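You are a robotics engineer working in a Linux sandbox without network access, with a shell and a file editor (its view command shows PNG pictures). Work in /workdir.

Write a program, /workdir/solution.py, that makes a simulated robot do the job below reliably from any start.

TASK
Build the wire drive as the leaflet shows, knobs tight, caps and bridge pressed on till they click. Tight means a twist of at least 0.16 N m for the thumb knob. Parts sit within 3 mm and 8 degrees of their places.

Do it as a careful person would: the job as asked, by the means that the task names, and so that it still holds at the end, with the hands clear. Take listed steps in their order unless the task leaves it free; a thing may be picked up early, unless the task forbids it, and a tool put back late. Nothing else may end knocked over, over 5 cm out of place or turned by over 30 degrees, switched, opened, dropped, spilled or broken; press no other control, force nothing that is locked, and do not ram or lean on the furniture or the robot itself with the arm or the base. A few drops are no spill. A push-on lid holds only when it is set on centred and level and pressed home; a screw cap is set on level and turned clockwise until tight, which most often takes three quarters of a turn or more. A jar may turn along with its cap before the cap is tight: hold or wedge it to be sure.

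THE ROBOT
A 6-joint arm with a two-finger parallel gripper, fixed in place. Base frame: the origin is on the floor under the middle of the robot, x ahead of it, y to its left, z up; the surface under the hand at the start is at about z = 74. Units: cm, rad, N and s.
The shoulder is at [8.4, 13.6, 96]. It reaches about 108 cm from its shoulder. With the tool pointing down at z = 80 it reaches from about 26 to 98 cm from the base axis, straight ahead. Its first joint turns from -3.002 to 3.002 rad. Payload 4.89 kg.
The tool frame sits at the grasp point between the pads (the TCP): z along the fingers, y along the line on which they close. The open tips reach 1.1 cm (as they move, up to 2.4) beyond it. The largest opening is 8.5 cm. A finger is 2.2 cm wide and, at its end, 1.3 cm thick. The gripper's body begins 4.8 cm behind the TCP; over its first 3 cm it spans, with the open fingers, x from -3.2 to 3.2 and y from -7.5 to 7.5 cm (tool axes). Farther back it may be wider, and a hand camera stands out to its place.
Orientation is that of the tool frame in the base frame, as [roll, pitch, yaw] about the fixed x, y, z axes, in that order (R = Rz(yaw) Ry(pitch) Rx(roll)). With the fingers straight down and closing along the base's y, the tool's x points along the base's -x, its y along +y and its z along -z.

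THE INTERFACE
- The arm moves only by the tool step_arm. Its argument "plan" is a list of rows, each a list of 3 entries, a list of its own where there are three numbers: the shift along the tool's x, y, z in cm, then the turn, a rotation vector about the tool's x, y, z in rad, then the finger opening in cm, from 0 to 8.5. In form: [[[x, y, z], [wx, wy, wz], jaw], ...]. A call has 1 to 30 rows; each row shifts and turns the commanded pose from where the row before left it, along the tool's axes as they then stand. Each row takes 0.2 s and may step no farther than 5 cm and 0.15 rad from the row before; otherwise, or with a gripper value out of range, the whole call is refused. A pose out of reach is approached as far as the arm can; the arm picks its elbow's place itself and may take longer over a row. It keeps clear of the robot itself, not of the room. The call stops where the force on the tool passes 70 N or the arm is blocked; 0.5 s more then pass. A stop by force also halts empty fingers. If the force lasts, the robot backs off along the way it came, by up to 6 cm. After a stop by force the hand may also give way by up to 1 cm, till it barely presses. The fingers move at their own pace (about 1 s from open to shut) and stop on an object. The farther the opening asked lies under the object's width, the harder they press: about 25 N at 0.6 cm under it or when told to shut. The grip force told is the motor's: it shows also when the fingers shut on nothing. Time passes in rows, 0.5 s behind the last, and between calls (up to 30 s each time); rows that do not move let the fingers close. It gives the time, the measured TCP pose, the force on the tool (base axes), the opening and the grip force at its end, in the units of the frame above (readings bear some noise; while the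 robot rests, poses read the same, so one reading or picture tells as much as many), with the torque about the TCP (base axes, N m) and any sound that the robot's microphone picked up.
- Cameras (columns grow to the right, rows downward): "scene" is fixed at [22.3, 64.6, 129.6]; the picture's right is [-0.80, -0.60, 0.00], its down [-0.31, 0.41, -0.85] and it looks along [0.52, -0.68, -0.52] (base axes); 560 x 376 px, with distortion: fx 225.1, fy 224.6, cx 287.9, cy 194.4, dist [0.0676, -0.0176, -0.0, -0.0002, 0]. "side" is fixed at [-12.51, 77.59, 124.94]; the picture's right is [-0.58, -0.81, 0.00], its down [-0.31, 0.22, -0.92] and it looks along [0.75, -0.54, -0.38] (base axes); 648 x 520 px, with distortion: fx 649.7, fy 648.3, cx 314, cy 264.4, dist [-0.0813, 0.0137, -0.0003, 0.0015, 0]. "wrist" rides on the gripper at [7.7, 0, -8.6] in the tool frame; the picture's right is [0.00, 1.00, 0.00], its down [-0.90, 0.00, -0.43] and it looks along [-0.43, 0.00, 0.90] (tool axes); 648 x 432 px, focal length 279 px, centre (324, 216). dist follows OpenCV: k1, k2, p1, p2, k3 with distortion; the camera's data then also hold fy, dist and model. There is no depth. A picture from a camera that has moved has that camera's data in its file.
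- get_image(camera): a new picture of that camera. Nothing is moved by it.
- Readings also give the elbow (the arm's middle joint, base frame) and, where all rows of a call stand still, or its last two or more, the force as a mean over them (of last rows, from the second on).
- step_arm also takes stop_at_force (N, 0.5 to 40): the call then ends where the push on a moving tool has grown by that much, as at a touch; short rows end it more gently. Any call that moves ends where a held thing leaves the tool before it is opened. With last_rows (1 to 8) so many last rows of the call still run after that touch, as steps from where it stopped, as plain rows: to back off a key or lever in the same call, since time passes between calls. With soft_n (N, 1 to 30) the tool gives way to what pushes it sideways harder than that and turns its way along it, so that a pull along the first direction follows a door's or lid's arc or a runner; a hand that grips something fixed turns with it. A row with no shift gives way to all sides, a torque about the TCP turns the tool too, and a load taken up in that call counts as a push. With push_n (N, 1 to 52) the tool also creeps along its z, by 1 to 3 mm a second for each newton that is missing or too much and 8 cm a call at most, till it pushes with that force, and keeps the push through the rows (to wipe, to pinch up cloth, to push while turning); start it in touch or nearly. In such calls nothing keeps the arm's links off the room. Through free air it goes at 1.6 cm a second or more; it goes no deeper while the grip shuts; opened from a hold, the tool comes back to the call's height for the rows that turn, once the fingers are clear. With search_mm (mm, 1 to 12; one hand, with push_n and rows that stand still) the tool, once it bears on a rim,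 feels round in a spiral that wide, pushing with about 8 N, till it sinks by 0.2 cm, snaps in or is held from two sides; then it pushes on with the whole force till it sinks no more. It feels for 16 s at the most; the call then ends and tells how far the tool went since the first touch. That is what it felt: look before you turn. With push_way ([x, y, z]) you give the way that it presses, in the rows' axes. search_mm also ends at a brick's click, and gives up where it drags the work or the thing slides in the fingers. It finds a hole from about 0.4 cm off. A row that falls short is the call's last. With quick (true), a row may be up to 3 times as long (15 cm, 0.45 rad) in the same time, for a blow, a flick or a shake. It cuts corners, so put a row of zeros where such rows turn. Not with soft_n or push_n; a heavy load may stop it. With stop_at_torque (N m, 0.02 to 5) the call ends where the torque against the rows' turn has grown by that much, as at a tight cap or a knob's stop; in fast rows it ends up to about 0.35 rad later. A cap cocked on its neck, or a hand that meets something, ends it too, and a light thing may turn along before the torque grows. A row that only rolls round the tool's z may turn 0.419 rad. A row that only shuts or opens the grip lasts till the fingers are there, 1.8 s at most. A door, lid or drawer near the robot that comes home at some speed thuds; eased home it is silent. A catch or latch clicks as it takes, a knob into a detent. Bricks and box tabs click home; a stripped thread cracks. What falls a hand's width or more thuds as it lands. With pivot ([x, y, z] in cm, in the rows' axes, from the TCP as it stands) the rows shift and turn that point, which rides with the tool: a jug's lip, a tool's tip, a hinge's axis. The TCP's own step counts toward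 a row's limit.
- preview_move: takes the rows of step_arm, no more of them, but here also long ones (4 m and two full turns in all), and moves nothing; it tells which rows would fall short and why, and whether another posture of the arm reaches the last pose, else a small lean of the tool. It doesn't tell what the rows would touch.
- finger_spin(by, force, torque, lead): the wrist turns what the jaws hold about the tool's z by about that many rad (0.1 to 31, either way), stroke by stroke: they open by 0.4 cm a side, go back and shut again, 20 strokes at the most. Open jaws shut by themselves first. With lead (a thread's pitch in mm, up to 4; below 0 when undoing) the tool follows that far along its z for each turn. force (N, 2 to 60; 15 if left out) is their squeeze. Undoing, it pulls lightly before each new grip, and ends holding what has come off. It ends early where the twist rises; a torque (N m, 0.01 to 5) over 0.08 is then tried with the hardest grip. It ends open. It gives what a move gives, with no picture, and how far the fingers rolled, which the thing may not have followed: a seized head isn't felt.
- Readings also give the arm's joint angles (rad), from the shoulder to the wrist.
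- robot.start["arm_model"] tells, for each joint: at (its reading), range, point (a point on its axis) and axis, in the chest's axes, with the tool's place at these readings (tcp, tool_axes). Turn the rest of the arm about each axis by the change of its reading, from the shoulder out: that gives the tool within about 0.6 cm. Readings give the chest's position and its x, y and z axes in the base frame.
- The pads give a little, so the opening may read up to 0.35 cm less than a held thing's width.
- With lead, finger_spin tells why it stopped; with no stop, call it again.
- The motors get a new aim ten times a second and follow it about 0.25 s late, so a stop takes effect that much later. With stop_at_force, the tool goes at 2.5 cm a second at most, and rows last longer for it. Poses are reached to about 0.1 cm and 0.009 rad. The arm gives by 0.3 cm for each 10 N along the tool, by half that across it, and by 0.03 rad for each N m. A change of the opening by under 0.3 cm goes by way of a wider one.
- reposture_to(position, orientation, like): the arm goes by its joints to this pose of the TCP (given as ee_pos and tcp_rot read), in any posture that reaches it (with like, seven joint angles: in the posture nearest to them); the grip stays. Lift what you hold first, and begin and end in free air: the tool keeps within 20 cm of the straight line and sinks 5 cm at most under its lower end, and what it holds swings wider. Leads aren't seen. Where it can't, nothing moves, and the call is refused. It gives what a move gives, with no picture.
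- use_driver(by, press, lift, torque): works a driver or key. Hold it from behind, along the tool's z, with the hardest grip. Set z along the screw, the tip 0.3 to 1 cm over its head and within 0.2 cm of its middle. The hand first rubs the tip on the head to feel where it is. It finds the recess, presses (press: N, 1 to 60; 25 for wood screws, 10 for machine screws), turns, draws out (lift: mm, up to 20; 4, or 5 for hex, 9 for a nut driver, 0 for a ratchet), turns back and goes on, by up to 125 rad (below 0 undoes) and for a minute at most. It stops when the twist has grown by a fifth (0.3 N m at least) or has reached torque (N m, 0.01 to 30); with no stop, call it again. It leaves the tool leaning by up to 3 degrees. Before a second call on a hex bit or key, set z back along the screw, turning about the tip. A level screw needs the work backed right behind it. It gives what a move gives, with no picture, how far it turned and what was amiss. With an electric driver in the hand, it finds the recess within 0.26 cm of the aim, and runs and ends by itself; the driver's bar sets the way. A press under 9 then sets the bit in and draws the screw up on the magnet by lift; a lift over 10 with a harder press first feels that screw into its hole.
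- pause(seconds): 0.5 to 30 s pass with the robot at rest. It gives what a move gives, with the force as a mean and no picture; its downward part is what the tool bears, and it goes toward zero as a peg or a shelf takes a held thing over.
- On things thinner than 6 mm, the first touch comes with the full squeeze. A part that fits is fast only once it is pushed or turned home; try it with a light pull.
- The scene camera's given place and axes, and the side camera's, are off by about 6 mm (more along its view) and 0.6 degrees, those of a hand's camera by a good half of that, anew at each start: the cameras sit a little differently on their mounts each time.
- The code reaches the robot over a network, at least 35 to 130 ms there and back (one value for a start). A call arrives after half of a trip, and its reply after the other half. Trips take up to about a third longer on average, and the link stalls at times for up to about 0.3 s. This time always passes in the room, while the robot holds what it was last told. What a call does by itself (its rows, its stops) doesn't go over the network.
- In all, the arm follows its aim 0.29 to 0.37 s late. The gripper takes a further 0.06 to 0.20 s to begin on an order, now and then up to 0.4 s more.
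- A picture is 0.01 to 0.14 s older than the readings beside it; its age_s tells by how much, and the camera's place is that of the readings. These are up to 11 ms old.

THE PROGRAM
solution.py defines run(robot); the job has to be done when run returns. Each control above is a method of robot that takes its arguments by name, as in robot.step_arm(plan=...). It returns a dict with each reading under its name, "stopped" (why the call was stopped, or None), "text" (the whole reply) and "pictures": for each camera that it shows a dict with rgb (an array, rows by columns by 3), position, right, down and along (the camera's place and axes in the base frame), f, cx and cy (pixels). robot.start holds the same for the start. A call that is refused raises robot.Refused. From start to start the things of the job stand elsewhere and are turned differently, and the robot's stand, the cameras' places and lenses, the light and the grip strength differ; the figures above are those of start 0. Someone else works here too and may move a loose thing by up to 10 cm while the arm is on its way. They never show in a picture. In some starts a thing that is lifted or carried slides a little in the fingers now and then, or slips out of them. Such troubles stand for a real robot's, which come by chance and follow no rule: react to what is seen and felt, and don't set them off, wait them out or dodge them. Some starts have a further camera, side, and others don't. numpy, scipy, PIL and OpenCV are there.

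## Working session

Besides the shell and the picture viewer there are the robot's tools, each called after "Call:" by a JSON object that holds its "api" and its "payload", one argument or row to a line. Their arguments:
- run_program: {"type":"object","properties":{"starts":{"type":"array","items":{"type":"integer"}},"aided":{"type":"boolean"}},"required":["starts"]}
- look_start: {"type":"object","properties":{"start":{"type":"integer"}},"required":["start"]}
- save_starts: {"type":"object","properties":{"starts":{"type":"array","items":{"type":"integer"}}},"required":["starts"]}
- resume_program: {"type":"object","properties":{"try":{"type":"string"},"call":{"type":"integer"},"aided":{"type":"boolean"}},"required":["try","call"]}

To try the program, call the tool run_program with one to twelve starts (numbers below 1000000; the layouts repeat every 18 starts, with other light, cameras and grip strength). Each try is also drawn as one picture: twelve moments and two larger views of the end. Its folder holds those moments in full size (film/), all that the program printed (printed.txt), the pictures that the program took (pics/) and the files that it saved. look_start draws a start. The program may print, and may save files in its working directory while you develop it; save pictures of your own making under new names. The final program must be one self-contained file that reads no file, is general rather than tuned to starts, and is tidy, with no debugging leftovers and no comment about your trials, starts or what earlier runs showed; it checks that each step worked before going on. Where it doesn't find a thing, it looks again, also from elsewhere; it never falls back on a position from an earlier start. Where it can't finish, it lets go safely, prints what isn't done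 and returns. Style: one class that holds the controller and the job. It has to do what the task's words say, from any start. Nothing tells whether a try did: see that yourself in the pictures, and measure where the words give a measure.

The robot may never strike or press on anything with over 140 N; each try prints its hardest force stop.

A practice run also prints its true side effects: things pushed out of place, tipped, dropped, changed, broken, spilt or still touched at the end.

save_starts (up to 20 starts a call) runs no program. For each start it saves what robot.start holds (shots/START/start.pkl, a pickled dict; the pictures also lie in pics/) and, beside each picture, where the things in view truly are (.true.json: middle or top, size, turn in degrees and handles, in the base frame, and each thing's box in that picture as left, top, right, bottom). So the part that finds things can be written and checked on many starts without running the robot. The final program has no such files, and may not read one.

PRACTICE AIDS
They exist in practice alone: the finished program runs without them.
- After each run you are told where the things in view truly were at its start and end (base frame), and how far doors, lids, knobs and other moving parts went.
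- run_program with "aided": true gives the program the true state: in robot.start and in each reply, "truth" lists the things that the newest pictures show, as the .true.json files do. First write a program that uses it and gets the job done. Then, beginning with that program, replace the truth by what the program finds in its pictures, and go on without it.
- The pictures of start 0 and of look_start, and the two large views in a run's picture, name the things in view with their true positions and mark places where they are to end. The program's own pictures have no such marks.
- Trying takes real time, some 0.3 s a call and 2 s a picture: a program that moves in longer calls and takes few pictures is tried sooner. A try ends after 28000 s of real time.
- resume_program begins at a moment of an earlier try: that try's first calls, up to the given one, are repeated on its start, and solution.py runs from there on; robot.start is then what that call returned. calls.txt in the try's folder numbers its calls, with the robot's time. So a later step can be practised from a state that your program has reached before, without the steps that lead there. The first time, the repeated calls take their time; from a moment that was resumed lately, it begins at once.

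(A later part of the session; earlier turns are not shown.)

```bash
cd /workdir; cat runs/023_start91/log.txt | cut -c1-220 | head -150
```

```text
# 670 [<yellow cap -4.5>] t 1682.4 cpu 3
  search 670 [yellow cap]
   search_housing 670 [yellow cap]
     pin_down 687 0.39 None
     !! 687 inspect the inlet guide is not on its seat [69.06 21.38 93.21] t 1734.8 None
    pin_down 695 0.79 ('<inlet guide [67.4 15.1 77.5] up0.0 m1.79>', array([-5.2,  0.6,  0.5]), np.float64(90.0), 'TRUE[-0.03  0.05  0.14] yaw0 tilt90')
    inspect <outlet guide 11.2> 0.76 TRUE[-0.05 -0.05  0.08] yaw-0 tilt0
     pin_down 703 0.46 None
     !! 703 inspect the middle guide is not on its seat [69.38 10.41 93.23] t 1817.8 None
    pin_down 711 0.37 None
   study [pic672] + [<yellow cap [ 75.  -17.4  74.7] up1.0 m1.79> <tensioner [ 59.8 -37.5  74.8] up1.0 m1.34>] - [<tensioner [ 59.8 -37.9  74.8] up1.0 m1.54>]
   examine 711 [<yellow cap [ 75.  -17.4  74.7] up1.0 m1.79>]
    study [pic713] + [<yellow cap [ 75.1 -17.3  74.7] up1.0 m1.77>] - []
   examined [('<yellow cap [ 75.1 -17.3  74.7] up1.0 m1.77>', array([0., 0., 1.]), 'TRUE[-0.03  0.05  0.03] yaw0 tilt0')]
  grasp t 1927.2 <yellow cap [ 75.1 -17.3  74.7] up1.0 m1.77> {opening=3.28 mark=2.35 width=1.88} lean 0.0  w 1.88 39.5 TRUE[ 0.06  0.11 -0.13] yaw0 tilt0
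  hold 729 True [0.87 0.88] [0. 0. 0.] [ 0. -0.  0.] TRUE[ 0.06 -0.03 -0.13] yaw0 tilt0
  lower True [ 0.01 -0.2  -0.39] [0.6, -0.8, -0.3]
  . 733 step_arm {'push_n': 10} [ 0.   -0.12 -1.08] F [-2.4, 0.0, 9.1] w 1.88  
  . 734 step_arm {'push_n': 14} [ 0.01 -0.06 -1.09] F [-1.8, 0.3, 13.9] w 1.88  
  . 735 step_arm {'push_n': 18} [ 0.01 -0.02 -1.1 ] F [-1.0, 0.9, 18.0] w 1.88  
  !! 735 press_home the yellow cap did not click [68.75 14.47 80.94] t 1943.0 None
recover 735 [<yellow cap -4.5>]
 set_down up [0. 0. 1.]
  . 738 step_arm {'stop_at_force': 3} [  0.54 -14.84  -5.25] F [0.6, 0.3, 0.2] w 1.88 touch 
# 740 [<inlet guide -11.2>] t 1955.1 cpu 143
  nudge 740 [<inlet guide [67.4 15.1 77.5] up0.0 m1.79>]
  !! 740 fetch the inlet guide lay where the fingers could not take it [53.94 13.84 79.85] t 1955.1 None
recover 740 [<inlet guide -11.2>]
# 741 [<inlet guide -11.2>] t 1966.5 cpu 152
  search 741 [inlet guide]
   search_housing 741 [inlet guide]
    pin_down 758 0.76 ('<inlet guide [67.7 15.4 77.4] up0.6 m1.76>', array([-5.5,  0.9,  0.5]), np.float64(55.0), 'TRUE[-0.23 -0.38  0.27] yaw1 tilt90')
    inspect <outlet guide 11.2> 0.78 TRUE[-0.05 -0.05  0.08] yaw-0 tilt0
   study [pic743] + [<tensioner [ 59.7 -37.9  74.8] up1.0 m1.47>] - [<tensioner [ 59.8 -37.5  74.8] up1.0 m1.34>]
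  nudge 758 [<inlet guide [67.7 15.4 77.4] up0.6 m1.76>]
  !! 758 fetch the inlet guide lay where the fingers could not take it [70.16 15.84 92.49] t 2023.1 None
recover 758 [<inlet guide -11.2>]
# 759 [<inlet guide -11.2>] t 2054.9 cpu 234
  search 759 [inlet guide]
   search_housing 759 [inlet guide]
    pin_down 776 0.74 ('<inlet guide [67.5 15.2 77.5] up0.0 m1.74>', array([-5.2,  0.7,  0.6]), np.float64(90.0), 'TRUE[0.03 0.05 0.12] yaw0 tilt90')
    inspect <outlet guide 11.2> 0.8 TRUE[-0.05 -0.05  0.08] yaw-0 tilt0
  nudge 776 [<inlet guide [67.5 15.2 77.5] up0.0 m1.74>]
  !! 776 fetch the inlet guide lay where the fingers could not take it [70.03 15.63 92.48] t 2116.6 None
recover 776 [<inlet guide -11.2>]
# 777 [<inlet guide -11.2>] t 2148.4 cpu 312
  search 777 [inlet guide]
   search_housing 777 [inlet guide]
    pin_down 794 0.73 ('<inlet guide [67.7 15.5 77.3] up0.7 m1.73>', array([-5.5,  0.9,  0.4]), np.float64(48.0), 'TRUE[-0.22 -0.38  0.32] yaw0 tilt90')
    inspect <outlet guide 11.2> 0.79 TRUE[-0.05 -0.05  0.08] yaw-0 tilt0
  nudge 794 [<inlet guide [67.7 15.5 77.3] up0.7 m1.73>]
  !! 794 fetch the inlet guide lay where the fingers could not take it [70.29 15.81 92.58] t 2204.8 None
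recover 794 [<inlet guide -11.2>]
END 10 t 2236.5 cpu 390
```

```bash
cd /workdir/dev; cat p1_geom.py
```

```text
"""Builds the four-roll wire drive in the order of its leaflet.

Everything is found with the hand camera by fitting solid models to the edges in its pictures.
Lengths are in cm and poses are 4 x 4 matrices. The housing's frame has its origin in the middle
pocket, x along the wire, y toward the motor and z up. A part's frame has its origin at the foot
of the hole or block by which it is mounted.
"""
from functools import lru_cache
from itertools import islice, product

import cv2
import numpy as np
from scipy.spatial import ConvexHull, KDTree
from scipy.spatial.transform import Rotation

PI = np.pi


class Record:
    """Named fields."""

    def __init__(self, **fields):
        vars(self).update(fields)


# ---------------------------------------------------------------- poses

def pose(place=(0, 0, 0), turn=(0, 0, 0)):
    """The pose at a place, turned by a rotation vector or by a yaw."""
    out = np.eye(4)
    out[:3, :3] = cv2.Rodrigues(np.array((0, 0, turn) if np.isscalar(turn) else turn, float))[0]
    out[:3, 3] = place
    return out


def inverse(frame):
    out = np.eye(4)
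    out[:3, :3] = frame[:3, :3].T
    out[:3, 3] = -frame[:3, :3].T @ frame[:3, 3]
    return out


def apply(frame, points):
    return np.asarray(points, float) @ frame[:3, :3].T + frame[:3, 3]


def shifted(frame, by):
    out = frame.copy()
    out[:3, 3] += by
    return out


def raised(frame, by):
    return shifted(frame, (0, 0, by))


def backed(hand, by):
    return hand @ pose((0, 0, -by))


def rotvec(frame):
    return Rotation.from_matrix(frame[:3, :3]).as_rotvec()


def yaw_of(frame):
    return np.arctan2(frame[1, 0], frame[0, 0])


def wrap(angle, period=2 * PI):
    return (angle + period / 2) % period - period / 2


def unit(vectors):
    return vectors / np.maximum(np.linalg.norm(vectors, axis=-1, keepdims=True), 1e-9)


DOWN = pose(turn=(0, PI, 0))


def hand_pose(place, yaw, lean=(0, 0)):
    """The tool pointing down, turned by yaw and then leaned about the base's x and y."""
    return pose(place, (lean[0], lean[1], 0)) @ pose(turn=float(yaw)) @ DOWN


def yaw_and_lean(hand):
    across = np.cross((0, 0, -1), hand[:3, 2])
    lean = unit(across) * np.arctan2(np.linalg.norm(across), -hand[2, 2])
    return yaw_of(pose(turn=-lean) @ hand @ DOWN), lean[:2]


# ---------------------------------------------------------------- solid models

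def block(xs, ys, zs):
    return np.array([(x, y, z) for x in xs for y in ys for z in zs], float)


def ring(radius, z, at=(0, 0), sides=32, phase=0.0):
    angles = phase + np.arange(sides) * 2 * PI / sides
    return np.c_[at[0] + radius * np.cos(angles), at[1] + radius * np.sin(angles), np.full(sides, z)]


def post(profile, at=(0, 0), sides=32, phase=0.0):
    """An upright turned solid; profile lists (z, radius)."""
    return np.vstack([ring(radius, z, at, sides, phase) for z, radius in profile])


def rod(profile, height, sides=24, phase=0.0):
    """A turned solid along x; profile lists (x, radius)."""
    return post(profile, (0, height), sides, phase)[:, [2, 0, 1]]


def edge_samples(start, end, spacing):
    count = max(1, round(np.linalg.norm(end - start) / spacing))
    return start + np.outer((np.arange(count) + 0.5) / count, end - start)


def model(solids, holes=(), spacing=0.2):
    """Convex solids and the rims of holes in their tops and bottoms, with points along all of their edges."""
    rows, planes = [], []
    for index, corners in enumerate(solids):
        hull = ConvexHull(corners)
        planes.append(np.unique(hull.equations.round(6), axis=0))
        normals = hull.equations[:, :3]
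        for face, neighbours in enumerate(hull.neighbors):
            for opposite, other in enumerate(neighbours):
                bend = normals[face] @ normals[other]
                if other > face and bend < 0.9999:
                    start, end = corners[np.delete(hull.simplices[face], opposite)]
                    rows += [(*point, *unit(end - start), *normals[face], *normals[other], bend < 0.8, index)
                             for point in edge_samples(start, end, spacing)]
    for index, rim in enumerate(holes, len(solids)):
        out = (0, 0, 1 if rim[0, 2] > 0.1 else -1)
        for start, end in zip(rim, np.roll(rim, 1, axis=0)):
            rows += [(*point, *unit(end - start), *out, *out, True, index)
                     for point in edge_samples(start, end, spacing)]
    rows = np.array(rows, float)
    return Record(solids=solids, holes=holes, planes=planes, corners=np.vstack(solids), points=rows[:, :3],
                  tangents=rows[:, 3:6], normals=rows[:, 6:12].reshape(-1, 2, 3), crease=rows[:, 12] > 0,
                  owner=rows[:, 13].astype(int), bias=np.zeros(len(rows)))


def lying(kind, turn):
    """A part turned in some way, with its middle over the origin and its lowest corner at height zero."""
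    return shifted(turn, (*-apply(turn, kind.middle)[:2], -apply(turn, kind.corners)[:, 2].min()))


def resting_poses(kind):
    """The poses in which a part can lie on a level bench, upright first."""
    faces = ConvexHull(kind.corners).equations
    heights = -(faces[:, :3] @ kind.middle + faces[:, 3])
    feet = kind.middle + heights[:, None] * faces[:, :3]
    stable = ((feet @ faces[:, :3].T + faces[:, 3]).max(1) < 1e-6) & (heights < 2.3)
    downs = [np.array([0.0, 0, -1])]
    for down in faces[stable][np.argsort(heights[stable]), :3]:
        down = np.array([np.hypot(*down[:2]), 0, down[2]]) if kind.symmetry > 2 else down
        if all(down @ other < 0.8 for other in downs):
            downs.append(down)
    return [lying(kind, pose(turn=Rotation.align_vectors([(0, 0, -1)], [down])[0].as_rotvec())) for down in downs]


def pinch(width, axes, *points):
    """Where a part can be held: across one axis, or from all round in the plane of two."""
    basis = np.eye(3)[["xyz".index(axis) for axis in axes]]
    ways = ring(1, 0, sides=24 if len(axes) == 2 else 2)[:, :len(axes)] @ basis
    return [Record(point=np.array(point, float), width=width, axis=way, flat=len(axes) == 1)
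            for point in points for way in ways]


def kind_of_part(name, colour, symmetry, solids, holes, pinches):
    """A part's model. symmetry tells in how many equal steps it may be turned about its z."""
    kind = model(solids, holes)
    kind.name, kind.colour, kind.symmetry, kind.pinches = name, colour, symmetry, pinches
    kind.middle = np.average([corners.mean(0) for corners in solids], 0,
                             [ConvexHull(corners).volume for corners in solids])
    kind.radius = np.linalg.norm(kind.corners - kind.middle, axis=1).max()
    kind.rests = resting_poses(kind)
    return kind


def bore(radius, heights, at=(0, 0), sides=20, phase=0.0):
    return [ring(radius, z, at, sides, phase) for z in heights]


def guide(name, colour, symmetry, half, tubes):
    return kind_of_part(name, colour, symmetry,
                        [block((-half, half), (-0.6, 0.6), (0, 2.6))] + [rod(tube, 1.6) for tube in tubes], [],
                        pinch(1.2, "y", (0, 0, 1.7), (0, 0, 0.9)) + pinch(2.6, "z", (0, 0, 1.3))
                        + pinch(2 * half, "x", *block((0,), (-0.3, 0.3), (0.4, 2.3)))
                        + pinch(0.8, "yz", *block((half + 1.4, 3.3 * half), (0,), (1.6,))))


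def roll(name, symmetry, radius, holes):
    kind = kind_of_part(name, "grey", symmetry, [post([(0, radius), (1.2, radius)], sides=48)], holes,
                        pinch(2 * radius, "xy", (0, 0, 0.6), (0, 0, 0.95)) + pinch(1.2, "z", *ring(1.4, 0.6, sides=8)))
    kind.rests = [rest for rest in kind.rests if rest[2, 2] > -0.5]
    return kind


def red_arm(name, side):
    def prong(inner, outer):
        return np.vstack([block((inner, outer), (0.05, 1.03), (2.23, 3.0)),
                          block((outer, (inner + outer) / 2), (0.05, 1.03), (3.38,))])

    solids = [block((-1.09, 8.49), (-1.69, 1.09), (0, 0.96)),
              post([(0.96, 0.47), (3.03, 0.47), (3.18, 0.32)], (3.2, -0.72), 20),
              block((6.36, 8.24), (0.05, 1.03), (0.96, 2.23)), prong(6.93, 6.36), prong(7.67, 8.24)]
    return kind_of_part(name, "red", 1, [corners * (side, 1, 1) for corners in solids], bore(0.44, (0.96, 0)),
                        pinch(0.98, "xy", (side * 3.2, -0.72, 2.2)) + pinch(1.9, "x", (side * 7.3, 0.54, 2.2))
                        + pinch(2.8, "y", (side * 4.8, -0.3, 0.5), (side * 1.2, -0.3, 0.5))
                        + pinch(1.0, "z", *block((side * 1.4, side * 5.0), (-1.2, 0.6), (0.48,))))


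ROUND = 36
END_TUBES = [(1.2, 0.4), (4.8, 0.4), (5.4, 0.15)], [(-2.2, 0.4), (-1.2, 0.4)], [(-2.8, 0.6), (-2.2, 0.4)]
INLET = guide("inlet guide", "blue", 1, 1.2, END_TUBES)
OUTLET = guide("outlet guide", "yellow", 1, 1.2, END_TUBES)
MIDDLE = guide("middle guide", "grey", 2, 0.8,
               [[(side * 0.8, 0.4), (side * 2.6, 0.4), (side * 3.2, 0.15)] for side in (-1, 1)])
DRIVE_ROLL = roll("drive roll", 6, 1.97, bore(0.83, (1.2, 0), sides=6, phase=PI / 6))
PRESSURE_ROLL = roll("pressure roll", ROUND, 1.98, bore(0.52, (1.2, 0)))
KNOB = kind_of_part("thumb knob", "grey", ROUND, [post([(0, 1.05), (1.0, 1.05)]), post([(1.0, 1.23), (2.04, 1.23)])],
                    bore(0.4, (0,)), pinch(2.48, "xy", (0, 0, 1.5), (0, 0, 1.15))
                    + pinch(2.04, "z", (0, 0, 1.02), *ring(0.7, 1.02, sides=8)))
LEFT_ARM = red_arm("left red arm", -1)
RIGHT_ARM = red_arm("right red arm", 1)
BRIDGE = kind_of_part("green bridge", "green", 2, [block((-2.09, 2.09), (-0.79, 0.79), (0, 1.66))],
                      bore(0.44, (0,), (-1.3, 0)) + bore(0.44, (0,), (1.3, 0)),
                      pinch(4.2, "x", (0, 0, 0.83)) + pinch(1.6, "y", *block((-1.6, 0, 1.6), (0,), (0.83,)))
                      + pinch(1.7, "z", *block((-1.6, 0, 1.6), (0,), (0.83,))))
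CAP = kind_of_part("yellow cap", "yellow", ROUND, [post([(0, 0.94), (1.15, 0.94), (1.29, 0.8)])], bore(0.52, (0,)),
                   pinch(1.88, "xy", (0, 0, 0.65), (0, 0, 1.0))
                   + pinch(1.3, "z", (0, 0, 0.65), *ring(0.65, 0.65, sides=8)))
TENSIONER = kind_of_part(
    "tensioner", "grey", 1,
    [post([(0, 0.82), (1.39, 0.82)]), rod([(0.75, 0.26), (7.35, 0.26)], 0.89), rod([(7.35, 0.7), (7.5, 0.7)], 0.89),
     rod([(7.5, 0.28), (9.8, 0.28)], 0.89), rod([(9.8, 0.96), (12.38, 0.96)], 0.89, 8, PI / 8)], bore(0.4, (1.39, 0)),
    pinch(1.66, "xy", (0, 0, 0.7)) + pinch(0.55, "yz", (5.5, 0, 0.89)) + pinch(1.8, "y", (11, 0, 0.89))
    + pinch(1.8, "z", (11, 0, 0.89)))
KINDS = [INLET, MIDDLE, OUTLET, DRIVE_ROLL, KNOB, LEFT_ARM, RIGHT_ARM, BRIDGE, PRESSURE_ROLL, CAP, TENSIONER]
GUIDES = [INLET, MIDDLE, OUTLET]
FLAT_SIDED = [*GUIDES, BRIDGE]
SNAPPING = [BRIDGE, CAP]
RED_ARMS = [LEFT_ARM, RIGHT_ARM]


def pocket(x, half):
    outer = half + 0.25
    return [block((x - outer, x + outer), (side * 0.68, side * 0.91), (0, 0.42)) for side in (-1, 1)] + \
           [block((x + side * half, x + side * outer), (-0.68, 0.68), (0, 0.42)) for side in (-1, 1)]


def housing():
    solids = [block((-13.43, 13.43), (-5.53, 5.88), (-2.55, -0.14))] + pocket(0, 0.86)
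    for side in (-1, 1):
        shaft, pivot, anchor = (side * 4.5, -2.11), (side * 1.3, 2.73), (side * 8.6, -3.27)
        solids += pocket(side * 11.22, 1.28) + [
            post([(0, 1.18), (0.98, 1.18)], shaft),
            post([(0.98, 0.79), (1.95, 0.79), (2.15, 0.6)], shaft, 6, PI / 6),
            post([(2.15, 0.29), (2.88, 0.29), (3.0, 0.19)], shaft, 16),
            post([(0, 0.39), (2.85, 0.39), (3.0, 0.25)], pivot, 20),
            post([(0, 0.74), (1.7, 0.74)], anchor, 24),
            post([(1.7, 0.34), (3.45, 0.34), (3.6, 0.21)], anchor, 20),
            block((side * 6.0, side * 7.2), (3.92, 4.52), (0, 0.48)),
            block((side * 7.4, side * 8.2), (0.43, 0.91), (0, 0.33))]
    return model(solids, spacing=0.25)


HOUSING = housing()
HOUSING_HEIGHT = 3.0
HOUSING_FOOT = model([block((-15.5, 15.5), (-4.6, 4.8), (-3, -2.55)),
                      post([(5.0, 1.4), (12.0, 1.4)], (3.0, -1.5), 16)[:, [0, 2, 1]]], spacing=0.3)
HOUSING_FOOT.points = np.vstack([HOUSING_FOOT.points,
                                 block(np.arange(-13, 13.1, 0.65), np.arange(-5, 5.5, 0.65), (-0.1,))])
LEAFLET_SLOPE = pose(turn=(PI / 3, 0, 0))
LEAFLET = model([apply(LEAFLET_SLOPE, block((-21, 21), (0, 30), (-0.1, 0)))], spacing=0.8)
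LEAFLET_STAND = model([np.vstack([LEAFLET.corners, block((-21, 21), (22,), (0,))])], spacing=0.8)
LEAFLET_STAND.points = np.vstack([LEAFLET_STAND.points,
                                  apply(LEAFLET_SLOPE, block(np.arange(-20, 21), np.arange(1, 30), (0,)))])


def seats():
    """Where the parts go, in the leaflet's order.

    entry is how high a part stands when it meets its pin or pocket, and depth how high when the hand has done
    lowering it. It is held by its first pinch with the finger tips at a point, closing at a turn from its y.
    """
    def seat(kind, place, yaw, entry, point, turn, depth=0.0):
        width = kind.pinches[0].width
        tool = np.add(point, (0, 0, finger_reach(width)))
        return Record(kind=kind, place=pose(place, float(yaw)), entry=entry, depth=depth, width=width, frame=None,
                      tries=0, grips=[hand_pose(tool, turn + flip) for flip in (0, PI)])

    sides = (-1, 1)
    return [seat(INLET, (-11.22, -0.06, 0), 0, 0.42, (0, 0, 1.0), 0),
            seat(MIDDLE, (0, -0.06, 0), 0, 0.42, (0, 0, 1.0), 0),
            seat(OUTLET, (11.22, -0.06, 0), PI, 0.42, (0, 0, 1.0), 0),
            *(seat(DRIVE_ROLL, (side * 4.5, -2.11, 1.0), 0, 2.0, (0, 0, 0.35), 0) for side in sides),
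            *(seat(KNOB, (side * 4.5, -2.11, 2.2), 0, 0.8, (0, 0, 0.5), PI / 2, 0.6) for side in sides),
            *(seat(kind, (side * 1.3, 2.73, 0), 0, 3.0, (side * 3.2, -0.72, 1.35), PI / 2)
              for side, kind in zip(sides, RED_ARMS)),
            seat(BRIDGE, (0, 2.73, 1.8), 0, 1.2, (0, 0, 0.4), PI / 2),
            *(seat(PRESSURE_ROLL, (side * 4.5, 2.01, 1.0), 0, 2.2, (0, 0, 0.35), -side * 0.75, 1.1) for side in sides),
            *(seat(CAP, (side * 4.5, 2.01, 2.25), 0, 0.95, (0, 0, 0.4), -side * 0.7) for side in sides),
            *(seat(TENSIONER, (side * 8.6, -3.27, 1.7), PI / 2, 1.9, (0, 0, 0.4), 0) for side in sides)]


# ---------------------------------------------------------------- pictures

CAMERA = np.array([[0, -0.9027, -0.4303, 7.69], [1, 0, 0, 0], [0, -0.4303, 0.9027, -8.56], [0, 0, 0, 1]])


def finger_reach(opening):
    """How far the finger tips stand beyond the TCP."""
    return np.interp(opening, (0, 1.5, 3, 4.5, 6.5, 8.5), (2.42, 2.45, 2.37, 2.2, 1.77, 1.1))


def finger_boxes(opening, margin=0.0):
    """The fingers' pads and knuckles as (x, y, z) ranges in the tool frame."""
    half, tip = opening / 2, finger_reach(opening)
    return [((-x - margin, x + margin), sorted((side * (half + inner), side * (half + outer + margin))),
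             (tip - back, tip - front + margin))
            for side in (-1, 1)
            for x, inner, outer, front, back in ((1.1, -margin, 0.75, 0, 3.8), (0.8, 0, 1.3, 0.2, 3.8),
                                                 (2.0, -0.3, 1.6, 3.7, 7.5), (1.4, 0, 3.0, 4.3, 7.5))]


def hand_boxes(opening):
    """The whole gripper with its camera."""
    half = 5.6 + 0.22 * opening
    return finger_boxes(opening) + [((-3.2, 3.2), (-half, half), (-8, -4.8)), ((-4.5, 4.5), (-7.5, 7.5), (-20, -7.8)),
                                    ((0, 10.5), (-3, 3), (-13, -7))]


@lru_cache(64)
def hand_corners(opening):
    return np.vstack([block(*box) for box in hand_boxes(opening)])


def lowest(hand, opening):
    """The height of the gripper's lowest corner."""
    return (hand_corners(opening) @ hand[2, :3]).min() + hand[2, 3]


def gap_to(boxes, points):
    """The least distance from points to boxes; below zero inside."""
    boxes = np.array(boxes)
    beyond = np.maximum(boxes[:, :, 0] - points[:, None], points[:, None] - boxes[:, :, 1])
    return (np.linalg.norm(beyond.clip(0), axis=2) + beyond.max(2).clip(None, 0)).min(initial=9)


def project(view, points):
    local = apply(inverse(view.camera), points)
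    return view.centre + view.focal * local[..., :2] / np.maximum(local[..., 2:], 1e-3)


def on_level(view, pixel, z):
    """The point at a height that a pixel shows."""
    ray = view.camera[:3, :3] @ np.r_[(pixel - view.centre) / view.focal, 1]
    return view.camera[:3, 3] + ray * (z - view.camera[2, 3]) / min(ray[2], -0.01)


def outline(view, solids, frame, mask, value):
    """Paints the silhouettes of solids into a mask of the picture."""
    for corners in solids:
        pixels = np.clip(project(view, apply(frame, corners)), -2000, 2000).astype(np.float32)
        cv2.fillConvexPoly(mask, (cv2.convexHull(pixels) * 16).astype(np.int32), value, shift=4)
    return mask


def sample(image, pixels, order=cv2.INTER_LINEAR):
    pixels = pixels.astype(np.float32)
    return cv2.remap(image, pixels[..., 0], pixels[..., 1], order)


def hidden(points, eye, planes, skin=0.03):
    """Which points lie behind or inside one of the convex solids."""
    out = np.zeros(len(points), bool)
    for faces in planes:
        at_point = points @ faces[:, :3].T + faces[:, 3] + skin
        rate = faces[:, :3] @ eye + faces[:, 3] + skin - at_point
        cross = -at_point / np.where(np.abs(rate) < 1e-9, 1e-9, rate)
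        out |= np.where(rate < 0, cross, 0).max(1).clip(0) < np.where(rate >= 0, cross, 1).min(1).clip(None, 1)
    return out


def edges_in(view, shape, frame, others, span):
    """The model's edge points that a picture shows, with the edge strength across each of them."""
    eye = apply(inverse(frame), view.camera[:3, 3])
    facing = np.einsum("nkd,nd->nk", shape.normals, eye - shape.points) > 0
    rim = facing[:, 0] != facing[:, 1]
    ids = np.flatnonzero(rim | (shape.crease & facing.any(1)))
    world = apply(frame, shape.points[ids])
    pixels = project(view, world)
    seen = sample(view.free, pixels[None], cv2.INTER_NEAREST)[0] > 0
    seen[seen] = ~hidden(shape.points[ids[seen]], eye, shape.planes)
    for other, where in others:
        around = project(view, apply(where, other.corners))
        if seen.any() and (around.min(0) < pixels.max(0)).all() and (around.max(0) > pixels.min(0)).all():
            back = inverse(where)
            seen[seen] = ~hidden(apply(back, world[seen]), apply(back, view.camera[:3, 3]), other.planes, -0.03)
    along = project(view, world + 0.01 * shape.tangents[ids] @ frame[:3, :3].T) - pixels
    seen &= np.linalg.norm(along, axis=1) * np.linalg.norm(world - view.camera[:3, 3], axis=1) > 0.003 * view.focal
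    if seen.sum() < 4:
        return None
    ids, world, pixels, along = ids[seen], world[seen], pixels[seen], unit(along[seen])
    across = along[:, ::-1] * (-1, 1)
    steps = np.arange(-2 * span - 2, 2 * span + 3) / 2
    line = pixels[:, None] + (shape.bias[ids, None] + steps)[..., None] * across[:, None]
    colours = sum(sample(view.image, line + side * along[:, None], cv2.INTER_CUBIC) for side in (-1, 0, 1)) / 3
    change = np.linalg.norm(colours[:, 3:-1] - colours[:, 1:-3], axis=2)
    level = cv2.blur(colours.max(2), (9, 1))[:, 2:-2]
    slope = np.stack([((project(view, world + 0.01 * axis) - pixels) * across).sum(1) / 0.01 for axis in np.eye(3)], 1)
    return Record(view=view, ids=ids, world=world, pixels=pixels, across=across, slope=slope, rim=rim[ids],
                  change=change, strength=change / (change + 0.1 * level + 4), span=span)


def nearest_edges(edges, width):
    """The offset in pixels from each model point to its likeliest picture edge, and that edge's strength."""
    change = edges.change
    offsets = np.arange(1, change.shape[1] - 1) / 2 - edges.span
    peak = (change[:, 1:-1] >= change[:, :-2]) & (change[:, 1:-1] > change[:, 2:])
    merit = peak * edges.strength[:, 1:-1] ** 2 * np.exp(-0.5 * (offsets / width) ** 2)
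    rows, best = np.arange(len(change)), merit.argmax(1)
    before, top, after = (change[rows, best + k] for k in range(3))
    fine = np.clip((before - after) / np.minimum(2 * (before + after - 2 * top), -1e-6), -0.5, 0.5)
    return offsets[best] + fine / 2, edges.strength[rows, best + 1] * peak[rows, best]


def edge_weights(offset, strength, width):
    return strength ** 2 / (1 + (offset / width) ** 2) ** 2


def leverage(edges, frame):
    """Pixels that each edge point moves for shifts along and turns about a frame's axes."""
    return np.c_[edges.slope @ frame[:3, :3], np.cross(edges.world - frame[:3, 3], edges.slope) @ frame[:3, :3]]


def gather(views, shape, frame, others, span):
    return [edges for edges in (edges_in(view, shape, frame, others, span) for view in views) if edges]


def upright_at(frame, shape):
    return pose(apply(frame, (shape.corners.min(0) + shape.corners.max(0)) / 2))


def nudged(frame, about, step):
    return about @ pose(step[:3], step[3:]) @ inverse(about) @ frame


def sweep(views, shape, frame, ranges, others=(), about=None, count=11):
    """The pose, within ranges of the six freedoms, at which the model lies on the strongest edges."""
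    about = upright_at(frame, shape) if about is None else about
    steps = np.stack(np.meshgrid(*[np.linspace(-size, size, count) if size else [0.0] for size in ranges]), -1)
    steps = steps.reshape(-1, 6)
    merit = np.zeros(len(steps))
    for edges in gather(views, shape, frame, others, 24):
        some = slice(None, None, 1 + len(edges.ids) // 300)
        moves = steps @ leverage(edges, about)[some].T
        blur = max(1.0, 2 * np.abs(moves).max(0).mean() / count)
        strength = cv2.GaussianBlur(edges.strength[some], (0, 1), blur) * np.where(edges.rim[some], 1, 0.5)[:, None]
        columns = np.clip(np.rint(2 * (moves + edges.span)).astype(int), 0, strength.shape[1] - 1)
        merit += strength[np.arange(len(strength)), columns].sum(1)
    return nudged(frame, about, steps[merit.argmax()]) if merit.any() else frame


def refine(views, shape, frame, spread, others=(), about=None, expected=None, widths=(2.0, 1.2, 0.8, 0.6)):
    """Draws the model onto the nearest edges. spread tells how far each freedom may stray from the expected pose."""
    about = upright_at(frame, shape) if about is None else about
    expected = frame if expected is None else expected
    free = np.flatnonzero(spread)
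    stiffness = np.diag(1 / np.array(spread, float)[free] ** 2)
    for width in widths:
        astray = inverse(about) @ frame @ inverse(expected) @ about
        normal, pull = stiffness.copy(), -stiffness @ np.r_[astray[:3, 3], rotvec(astray)][free]
        for edges in gather(views, shape, frame, others, 6):
            offset, strength = nearest_edges(edges, 1.5 * width)
            lever = leverage(edges, about)[:, free]
            weighted = lever.T * edge_weights(offset, strength, width)
            normal += weighted @ lever
            pull += weighted @ offset
        step = np.zeros(6)
        step[free] = np.linalg.solve(normal, pull)
        frame = nudged(frame, about, step)
    return frame


def agreement(views, shape, frame, others=(), owner=None):
    """How well the model's outline and holes lie on picture edges, from 0 to 1."""
    marks = []
    for edges in gather(views, shape, frame, others, 4):
        offset, strength = nearest_edges(edges, 1.5)
        owners = shape.owner[edges.ids]
        counted = edges.rim | (owners >= len(shape.solids)) if owner is None else owners == owner
        marks += list((np.minimum(1, strength / 0.55) ** 2 * np.exp(-0.5 * (offset / 0.9) ** 2))[counted])
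    return np.mean(marks) if len(marks) >= 8 else 0.0


def traced(view, shape, frame):
    """A copy of a model that keeps only the edges which a picture shows, and expects them just as it shows them."""
    edges = edges_in(view, shape, frame, (), 4)
    if edges is None:
        return shape
    offset, strength = nearest_edges(edges, 2.0)
    clear = (strength > 0.3) & (np.abs(offset) < 2.8)
    kept = {name: getattr(shape, name)[edges.ids[clear]] for name in ("points", "tangents", "normals", "crease", "owner")}
    return Record(**{**vars(shape), **kept, "bias": offset[clear]})


def make_view(picture, mount, opening):
    """A hand camera picture with the tool's pose and a mask of what the gripper leaves free."""
    told = np.eye(4)
    told[:3, :3] = Rotation.from_matrix(np.array([picture[k] for k in ("right", "down", "along")]).T).as_matrix()
    told[:3, 3] = picture["position"]
    view = Record(picture=picture, image=picture["rgb"].astype(np.float32), told=told, camera=told @ mount,
                  hand=told @ inverse(CAMERA), opening=opening, focal=picture["f"],
                  centre=np.array([picture["cx"], picture["cy"]]) - 0.5)
    view.free = np.zeros(view.image.shape[:2], np.uint8)
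    view.free[4:335, 4:-4] = 1
    margin = 0.06 if np.any(mount != np.eye(4)) else 0.6
    outline(view, [block(*box) for box in finger_boxes(opening, margin)], view.hand, view.free, 0)
    return view
```

```bash
cd /workdir/dev; cat p2_find.py p2b_fallen.py
```

```text
# ---------------------------------------------------------------- finding things

def ramp(values, low, high):
    return np.clip((values - low) / (high - low), 0, 1)


def tones(image):
    """Brightness, redness and blueness on a log scale."""
    red, green, blue = np.log(cv2.GaussianBlur(image, (0, 0), 0.7) + 8).transpose(2, 0, 1)
    return np.dstack([(red + 2 * green + blue) / 4, red - green, blue - green])


def bench_tone(views):
    pixels = np.vstack([tones(view.image)[view.free > 0][::17] for view in views])
    return np.median(pixels[pixels[:, 2] < np.median(pixels[:, 2])], axis=0)


def contrast(view, bench):
    """The picture's tones less those of the bare bench round about, and where it is light enough for the bench."""
    tone = tones(view.image)
    bare = (np.abs(tone - bench) < (0.9, 0.08, 0.13)).all(2) & (view.free > 0)
    small = cv2.resize(np.dstack([tone, np.ones(bare.shape)]).astype(np.float32) * bare[..., None], None,
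                       fx=0.25, fy=0.25, interpolation=cv2.INTER_AREA)
    small = cv2.GaussianBlur(small, (0, 0), 4) + 0.05 * cv2.GaussianBlur(small, (0, 0), 15)
    ground = (small[..., :3] + 1e-3 * bench) / (small[..., 3:] + 1e-3)
    ground = cv2.resize(ground.astype(np.float32), bare.shape[::-1])
    return tone - ground, tone[..., 0] > bench[0] - 1


def glare(yellow, bright):
    """Those bright patches that are shot through with yellow: brass that mirrors a lamp."""
    both = cv2.morphologyEx(np.minimum(1, yellow + bright), cv2.MORPH_CLOSE, np.ones((5, 5)))
    labels = cv2.connectedComponents((both > 0.4).astype(np.uint8))[1]
    share = np.bincount(labels.ravel(), yellow.ravel()) / np.bincount(labels.ravel())
    return both * (labels > 0) * (share[labels] > 0.1)


def colours(view, bench):
    """For each colour of part, how surely each pixel shows it."""
    tone, lit = contrast(view, bench)
    light, redness, blueness = tone.transpose(2, 0, 1)
    red = ramp(redness, 0.22, 0.45)
    blue = ramp(blueness, 0.3, 0.5) * ramp(-redness, 0.1, 0.2)
    green = ramp(-redness, 0.16, 0.32) * ramp(-blueness, -0.2, 0)
    yellow = ramp(-blueness, 0.12, 0.26) * (1 - red) * (1 - green)
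    yellow = np.maximum(yellow, glare(yellow, ramp(light, 0.08, 0.2) * (1 - np.max([red, blue, green], axis=0))))
    grey = np.maximum(ramp(blueness + 0.15 * ramp(light, 0.1, 1), 0.04, 0.12), ramp(np.abs(light + 0.2), 0.55, 0.95))
    grey *= 1 - np.max([red, blue, green, yellow], axis=0)
    some = np.minimum(1, red + blue + green + yellow + grey)
    return {"red": red, "blue": blue, "green": green, "yellow": yellow, "grey": grey, "any": some,
            "pale": grey * ramp(light, -0.7, -0.3), "bare": (1 - some) * lit}


def frame_points(width, ys):
    """Points round a rectangle."""
    corners = np.array([(-width, ys[0], 0), (width, ys[0], 0), (width, ys[1], 0), (-width, ys[1], 0)], float)
    return np.vstack([edge_samples(a, b, 4) for a, b in zip(corners, np.roll(corners, -1, axis=0))])


def scan(views, colour, inner, outer, xs, ys, z, yaws):
    """The pose of a grid that puts the inner points on a colour and the outer points off it, and how well."""
    places = np.stack(np.meshgrid(xs, ys, [z]), -1).reshape(-1, 1, 3)
    points = np.vstack([inner, outer])
    best = (-1.0, None)
    for yaw in yaws:
        world = places + apply(pose(turn=float(yaw)), points)
        total, count = 0, 0.2
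        for view in views:
            pixels = project(view, world)
            seen = sample(view.free, pixels, cv2.INTER_NEAREST)
            total, count = total + seen * (2 * sample(view.colours[colour], pixels) - 1), count + seen
        votes = total / count
        merit = (votes[:, :len(inner)].mean(1) - votes[:, len(inner):].mean(1)) / 2
        if merit.max() > best[0]:
            best = (merit.max(), pose(places[merit.argmax(), 0], float(yaw)))
    return best


def find_housing(views, bench):
    """The housing's pose to within about half a centimetre, or None."""
    inner, outer = frame_points(12.2, (-4.2, 4.6)), frame_points(17.5, (-8.5, 8.5))
    merit, frame = scan(views, "grey", inner, outer, np.arange(40, 96, 1.5), np.arange(-36, 64, 1.5),
                        bench + HOUSING_HEIGHT - 1, np.arange(-PI, 0, 0.1))
    if merit < 0.5:
        return None
    fits = []
    for turn in (0.0, PI):
        fit = sweep(views, HOUSING, raised(frame, 1) @ pose(turn=turn), (1.8, 1.8, 0, 0, 0, 0.12), count=15)
        fits.append(sweep(views, HOUSING, fit, (0.5, 0.5, 0, 0, 0, 0.03)))

    def motor(fit):
        pixels = [project(view, apply(fit, [(3, y, -1) for y in range(7, 12)]))[None] for view in views]
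        return sum((sample(view.colours["grey"] * view.free, at)).sum() for view, at in zip(views, pixels))

    return max(fits, key=motor)


def find_leaflet(views, bench):
    """The pose of the middle of the leaflet's lower edge, with y pointing away from the reader, or None."""
    inner, outer = frame_points(19.5, (1.2, 14)), frame_points(23, (-2, 40))
    inner, outer = apply(LEAFLET_SLOPE, inner), apply(LEAFLET_SLOPE, outer[outer[:, 1] < 20])
    merit, frame = scan(views, "pale", inner, outer, np.arange(56, 122, 1.5), np.arange(-45, 75, 1.5), bench,
                        np.arange(-PI / 2 - 0.6, -PI / 2 + 0.61, 0.08))
    if merit < 0.35:
        return None
    frame = sweep(views, LEAFLET, frame, (2, 2, 0, 0, 0, 0.08), count=15)
    return refine(views, LEAFLET, frame, (1, 1, 0, 0, 0, 0.1))


def calibrate(views, housing, mount):
    """Fits the housing's pose and the camera's place on its mount to pictures from many sides."""
    for view in views:
        alone = sweep([view], HOUSING, housing, (1.2, 1.2, 0.9, 0, 0, 0), count=15)
        alone = refine([view], HOUSING, alone, (1, 1, 1, 0.02, 0.02, 0.02), widths=(3, 2, 2, 1.2, 0.8))
        view.marks = project(view, apply(alone, HOUSING.points))
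    stiffness = np.diag(1 / np.array([1, 1, 1, 0.1] + [0.4] * 3 + [0.01] * 3) ** 2)
    for width in (30, 6, 3, 1.5, 1, 0.8, 0.6, 0.6):
        normal, pull = stiffness.copy(), -stiffness @ np.r_[np.zeros(4), mount[:3, 3], rotvec(mount)]
        for edges in gather(views, HOUSING, housing, (), 6):
            offset, strength = nearest_edges(edges, 1.5 * width)
            if width > 2:
                offset, strength = ((edges.view.marks[edges.ids] - edges.pixels) * edges.across).sum(1), 1
            lever = np.c_[leverage(edges, housing)[:, (0, 1, 2, 5)], -leverage(edges, edges.view.camera)]
            weighted = lever.T * edge_weights(offset, strength, width)
            normal += weighted @ lever
            pull += weighted @ offset
        step = np.linalg.solve(normal, pull)
        housing, mount = housing @ pose(step[:3], step[3]), mount @ pose(step[4:7], step[7:])
        for view in views:
            view.camera = view.told @ mount
    return housing, mount


def silhouette(view, shape, frame, grown=0):
    mask = outline(view, shape.solids, frame, np.zeros_like(view.free), 1)
    return cv2.dilate(mask, np.ones((2 * grown + 1,) * 2, np.uint8))


def rule_out(views, shape, frame):
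    """Takes a known thing out of the search."""
    for view in views:
        if apply(inverse(view.camera) @ frame, shape.corners)[:, 2].max() > 3:
            view.open &= 1 - silhouette(view, shape, frame, 5 if shape is LEAFLET_STAND else 2)


def overlap(views, kind, frame):
    """How well a part's silhouette matches a patch of its colour, and what share of it is in sight."""
    hits, size, spill, sight = 0, 0, 0, 0
    for view in views:
        corners = project(view, apply(frame, kind.corners))
        if (np.abs(corners - view.centre) > 2 * view.centre).any():
            continue
        inside, own = silhouette(view, kind, frame), view.colours[kind.colour]
        border = silhouette(view, kind, frame, round(0.7 * view.focal / distance_to(view, frame[:3, 3]))) - inside
        whole = inside.sum() / max(0.01, (np.abs(corners - view.centre) < view.centre).all(1).mean())
        inside, border = inside * view.open > 0, border * view.open > 0
        hits += (0.7 * own[inside] + 0.3 * view.colours["any"][inside]).sum()
        size += inside.sum()
        spill += own[border].sum()
        sight = max(sight, inside.sum() / max(whole, 1))
    return hits / max(size + spill, 1), sight


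def distance_to(view, point):
    return np.linalg.norm(point - view.camera[:3, 3])


def middle_of(part):
    return apply(part.frame, part.kind.middle)


def patches(views, bench):
    """Coloured patches of a part's size that no known thing explains; grey, cut-off and distant ones come last."""
    found = []
    for view in views:
        for colour in {kind.colour for kind in KINDS}:
            mask = ((view.colours[colour] > 0.5) & (view.open > 0)).astype(np.uint8)
            _, labels, stats, middles = cv2.connectedComponentsWithStats(mask)
            for label in 1 + np.flatnonzero(stats[1:, 4] > 25):
                spot = on_level(view, middles[label], bench + 0.8)
                depth, distance = apply(inverse(view.camera), spot)[2], distance_to(view, spot)
                area = stats[label, 4] * (depth / view.focal) ** 2 * depth / distance
                if 0.9 < area < 70 and distance < 70:
                    patch = (labels == label).astype(np.uint8)
                    around = (cv2.dilate(patch, np.ones((int(3 * view.focal / distance),) * 2)) - patch) * view.open > 0
                    if around.any() and view.colours["bare"][around].mean() > 0.55:
                        cut = (cv2.dilate(patch, np.ones((3, 3))) > view.open).any()
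                        found.append(Record(colour=colour, spot=np.r_[spot[:2], bench], view=view,
                                            pixels=np.nonzero(patch), distance=distance, cut=cut))
    return sorted(found, key=lambda patch: (patch.colour == "grey", patch.cut, patch.distance))


def overhead(view, spot, half, grid):
    """A camera in the same place that looks straight down, with a spot of the bench in its middle."""
    flat = Record(camera=pose(view.camera[:3, 3], (PI, 0, 0)), focal=(view.camera[2, 3] - spot[2]) / grid, centre=0)
    flat.centre = half - project(flat, spot)
    return flat


def guesses(views, kind, rest, spot):
    """The poses near a spot in which a part lying a certain way covers most of its colour, with their merits."""
    grid = 0.2 if kind.radius > 3 else 0.12
    half, reach = int((kind.radius + 2) / grid), int(kind.radius / grid) + 4
    steps = np.arange(-half - reach, half + reach + 1) * grid
    ground = spot + np.stack(np.meshgrid(steps, -steps, [0]), -1)[:, :, 0]
    evidence = [sample((view.colours[kind.colour] + view.colours["any"] - 1) * view.open, project(view, ground))
                for view in views]
    flats = [overhead(view, spot, half, grid) for view in views]
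    level = abs(rest[2, 2]) > 0.99
    period = 2 * PI / kind.symmetry if level else 2 * PI
    found = []
    for yaw in np.arange(0, period, min(0.3, 0.6 / kind.radius) if kind.symmetry <= 2 or not level else 7):
        frame = pose(spot, float(yaw)) @ rest
        merit = sum(cv2.matchTemplate(seen.astype(np.float32), outline(
            flat, kind.solids, frame, np.zeros((2 * half + 1,) * 2, np.float32), 1), cv2.TM_CCORR)
                    for flat, seen in zip(flats, evidence))
        _, best, _, (column, row) = cv2.minMaxLoc(merit)
        found.append((best * grid ** 2, yaw, shifted(frame, ((column - reach) * grid, (reach - row) * grid, 0))))
    found.sort(key=lambda guess: -guess[0])
    turned = [guess for guess in found if abs(wrap(guess[1] - found[0][1], period)) > 1.2]
    return [(merit, kind, frame) for merit, _, frame in found[:1] + turned[:1]]


def settle(views, kind, frame, others, play=0.3):
    """Fits a part that lies on the bench to the edges near its supposed pose."""
    turns = kind.symmetry <= 2 or abs(frame[2, 2]) < 0.99
    spread = (1, 1, 0, 0, 0, 0.1 * turns)
    frame = sweep(views, kind, frame, (play, play, 0, 0, 0, turns * play / kind.radius), others, count=9)
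    frame = refine(views, kind, frame, spread, others)
    if kind is TENSIONER:
        frame = max((refine(views, kind, frame @ pose((x, 0, 0)), spread, others) for x in (-1, -0.5, 0, 0.5, 1)),
                    key=lambda fit: agreement(views, kind, fit, others))
    if kind is DRIVE_ROLL and not turns:
        frame = max((frame @ pose(turn=turn) for turn in np.linspace(-PI / 6, PI / 6, 10, endpoint=False)),
                    key=lambda fit: agreement(views, kind, fit, others, len(kind.solids)))
        frame = refine(views, kind, frame, (1, 1, 0, 0, 0, 0.1), others)
    return frame


def showing(views, point, radius):
    """The three pictures that show a point from nearest and most steeply, and the most of a circle round it."""
    def cost(view):
        share = sample(view.open, project(view, point + ring(radius, 0))[None], cv2.INTER_NEAREST).mean()
        return distance_to(view, point) ** 3 / (view.camera[2, 3] - point[2]) ** 2 / (0.1 + share) ** 2

    views = [view for view in views if sample(view.free, project(view, point)[None, None], cv2.INTER_NEAREST)[0, 0]]
    return sorted(views, key=cost)[:3]


def likeness(views, kind, frame, others):
    """A mark for a supposed part: its colour, its outline and the holes that it should show."""
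    match, sight = overlap(views, kind, frame)
    if match < 0.45 or sight < 0.6:
        return 0.0
    holes = [agreement(views, kind, frame, others, len(kind.solids) + index) for index in range(len(kind.holes))]
    return match + agreement(views, kind, frame, others) + 0.05 * (frame[2, 2] > 0.99) \
        + 0.4 * max(0, max(holes, default=0) - 0.4)


def identify(views, patch, kinds, upset, others):
    """The part that best explains a patch, or None. Parts of the upset kinds may lie any way up."""
    kinds = [kind for kind in kinds if kind.colour == patch.colour]
    views = showing(views, patch.spot + (0, 0, 0.8), 4) or [patch.view]
    found = [guess for kind in kinds for rest in kind.rests[:None if kind in upset else 1]
             for guess in guesses(views, kind, rest, patch.spot)]
    found = sorted((guess for guess in found if silhouette(patch.view, *guess[1:], 2)[patch.pixels].mean() > 0.3),
                   key=lambda guess: -guess[0])
    parts = []
    for merit, kind, frame in found[:12]:
        if merit > 0 and merit > 0.55 * found[0][0]:
            frame = settle(views, kind, frame, others)
            parts.append(Record(kind=kind, frame=frame, mark=likeness(views, kind, frame, others),
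                                distance=distance_to(views[0], patch.spot), examined=False))
    return max((part for part in parts if part.mark > 1.25), key=lambda part: part.mark, default=None)


def find_parts(views, bench, kinds, upset, others):
    """The parts that the pictures show where they are still open to the search."""
    parts, tried = [], []
    for patch in patches(views, bench):
        if patch.view.open[patch.pixels].mean() < 0.5 or any(
                patch.colour == other.colour and np.linalg.norm(patch.spot - other.spot) < 1 for other in tried):
            continue
        tried.append(patch)
        part = identify(views, patch, kinds, upset, others)
        if part:
            parts.append(part)
            rule_out(views, part.kind, part.frame)
    return parts


def mark_changes(earlier, later, housing):
    """Notes in later pictures how surely each pixel differs from the earlier picture from the same place."""
    corners = apply(housing, block((-12, 12), (-5, 5), (0.5,)))
    cross = cv2.getStructuringElement(cv2.MORPH_CROSS, (3, 3))
    for new in later:
        old = min(earlier, key=lambda view: distance_to(view, new.camera[:3, 3]))
        warp = cv2.getPerspectiveTransform(*(project(view, corners).astype(np.float32) for view in (old, new)))
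        before, now = cv2.warpPerspective(tones(old.image), warp, new.free.shape[::-1]), tones(new.image)
        now -= np.median((now - before)[new.free > 0], axis=0)
        change = np.maximum(now - cv2.dilate(before, cross), cv2.erode(before, cross) - now).clip(0)
        change = (np.linalg.norm(change * np.float32((1, 2, 2)), axis=2) - 0.02).clip(0)
        new.changed = change / (change + 0.1)


def changed_to(view, kind):
    """How surely each pixel has changed to the colour of a part."""
    return view.changed * (0.2 + 0.8 * view.colours[kind.colour])


def changed_share(views, kind, frame):
    """How much of a part's silhouette has changed to its colour."""
    masks = [silhouette(view, kind, frame) * view.free for view in views]
    return sum((changed_to(view, kind) * mask).sum() for view, mask in zip(views, masks)) / (200 + np.sum(masks))


def changed_space(views, kind, housing, cell):
    """The middles of a grid's cells round the housing, and how surely all pictures show a change in each."""
    cells = np.stack(np.mgrid[-24:24:cell, -15:17:cell, -HOUSING_HEIGHT - cell:7:cell], -1)
    total, count = 0, 0.3
    for view in views:
        pixels = project(view, apply(housing, cells)).reshape(len(cells), -1, 2)
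        seen = sample(view.free, pixels, cv2.INTER_NEAREST)
        total, count = total + seen * sample(changed_to(view, kind), pixels), count + seen
    changed = (total / count).reshape(cells.shape[:3]) ** 2
    changed[(np.abs(cells - (0, 0, -3.2)) < (13.2, 5.4, 3)).all(-1)] = changed[:, :, 0] = -1
    return cells, changed


def apart(kind, one, other):
    """How far two poses of a part are from each other."""
    probes = block((0,), (0,), (0, 1.5)) if kind.symmetry > 2 else kind.corners
    return np.linalg.norm(apply(one, probes) - apply(other, probes), axis=1).max()


def filling_poses(views, kind, housing, cell=0.2):
    """Unlike poses on or against the housing in which a part best fills what has changed, by random descent."""
    (cells, changed), chance = changed_space(views, kind, housing, cell), np.random.default_rng()
    odds = (changed * (changed > 0.04) * (cells[..., 2] > -1.6)).ravel() + 1e-9
    places = cells.reshape(-1, 3)[chance.choice(odds.size, 2000, p=odds / odds.sum())]
    turns, merits = Rotation.random(len(places), chance).as_matrix(), np.full(len(places), -9.0)
    probes = chance.permutation(kind.points)[:80] - kind.middle
    for step in np.geomspace(3, 0.1, 300):
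        moved = chance.normal(places, step / 6)
        turned = Rotation.from_rotvec(chance.normal(0, step / kind.radius, places.shape)).as_matrix() @ turns
        hit = np.rint(((moved - cells[0, 0, 0])[..., None] + turned @ probes.T) / cell).astype(int)
        tried = changed.take(np.ravel_multi_index(hit.swapaxes(0, 1), changed.shape, "clip")).mean(1)
        better = tried > merits
        places[better], turns[better], merits[better] = moved[better], turned[better], tried[better]
    kept = []
    for index in np.argsort(-merits):
        frame = housing @ pose(places[index], rotvec(turns[index])) @ pose(-kind.middle)
        near = [other for other in kept if np.linalg.norm(apply(other - frame, kind.middle)) < 2]
        if len(near) < 8 and all(apart(kind, frame, other) > 0.6 for other in near):
            kept.append(frame)
        if len(kept) == 30:
            break
    return kept


def fit_freely(views, kind, frame, others):
    """Fits a part that may lie at any slant to the edges near its supposed pose."""
    spread = (1, 1, 1, 0.3, 0.3, 0.3)
    frame = sweep(views, kind, frame, (0.4,) * 3 + (0.4 / kind.radius,) * 3, count=5)
    frame = refine(views, kind, frame, spread, widths=(3, 2, 1.2))
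    return refine(views, kind, frame, spread, others, widths=(0.8, 0.6))


def fit_any_way(views, kind, frames, others):
    """The best fit of a part near some poses, or turned over from there; in a tie the upright one."""
    for _ in range(2):
        best = max((fit_freely(views, kind, frame, others) for frame in frames),
                   key=lambda fit: agreement(views, kind, fit, others) + 0.015 * fit[2, 2])
        frames = turned_over(kind, best)
    return best


def turned_over(kind, frame):
    """A pose, and those in which a part would look much the same."""
    turns = [(0, 0, 0), (0, 0, PI)] + [axis * step * PI / 4 for axis in np.eye(3)[:2] for step in range(1, 8)]
    return [frame @ pose(kind.middle, turn) @ pose(-kind.middle) for turn in turns]


def is_home(seat, frame):
    """Whether a pose is that of a part on its seat."""
    return np.linalg.norm(apply(frame - seat.frame, seat.kind.middle)) < 0.25 and frame[2, 2] > np.cos(0.12)
```

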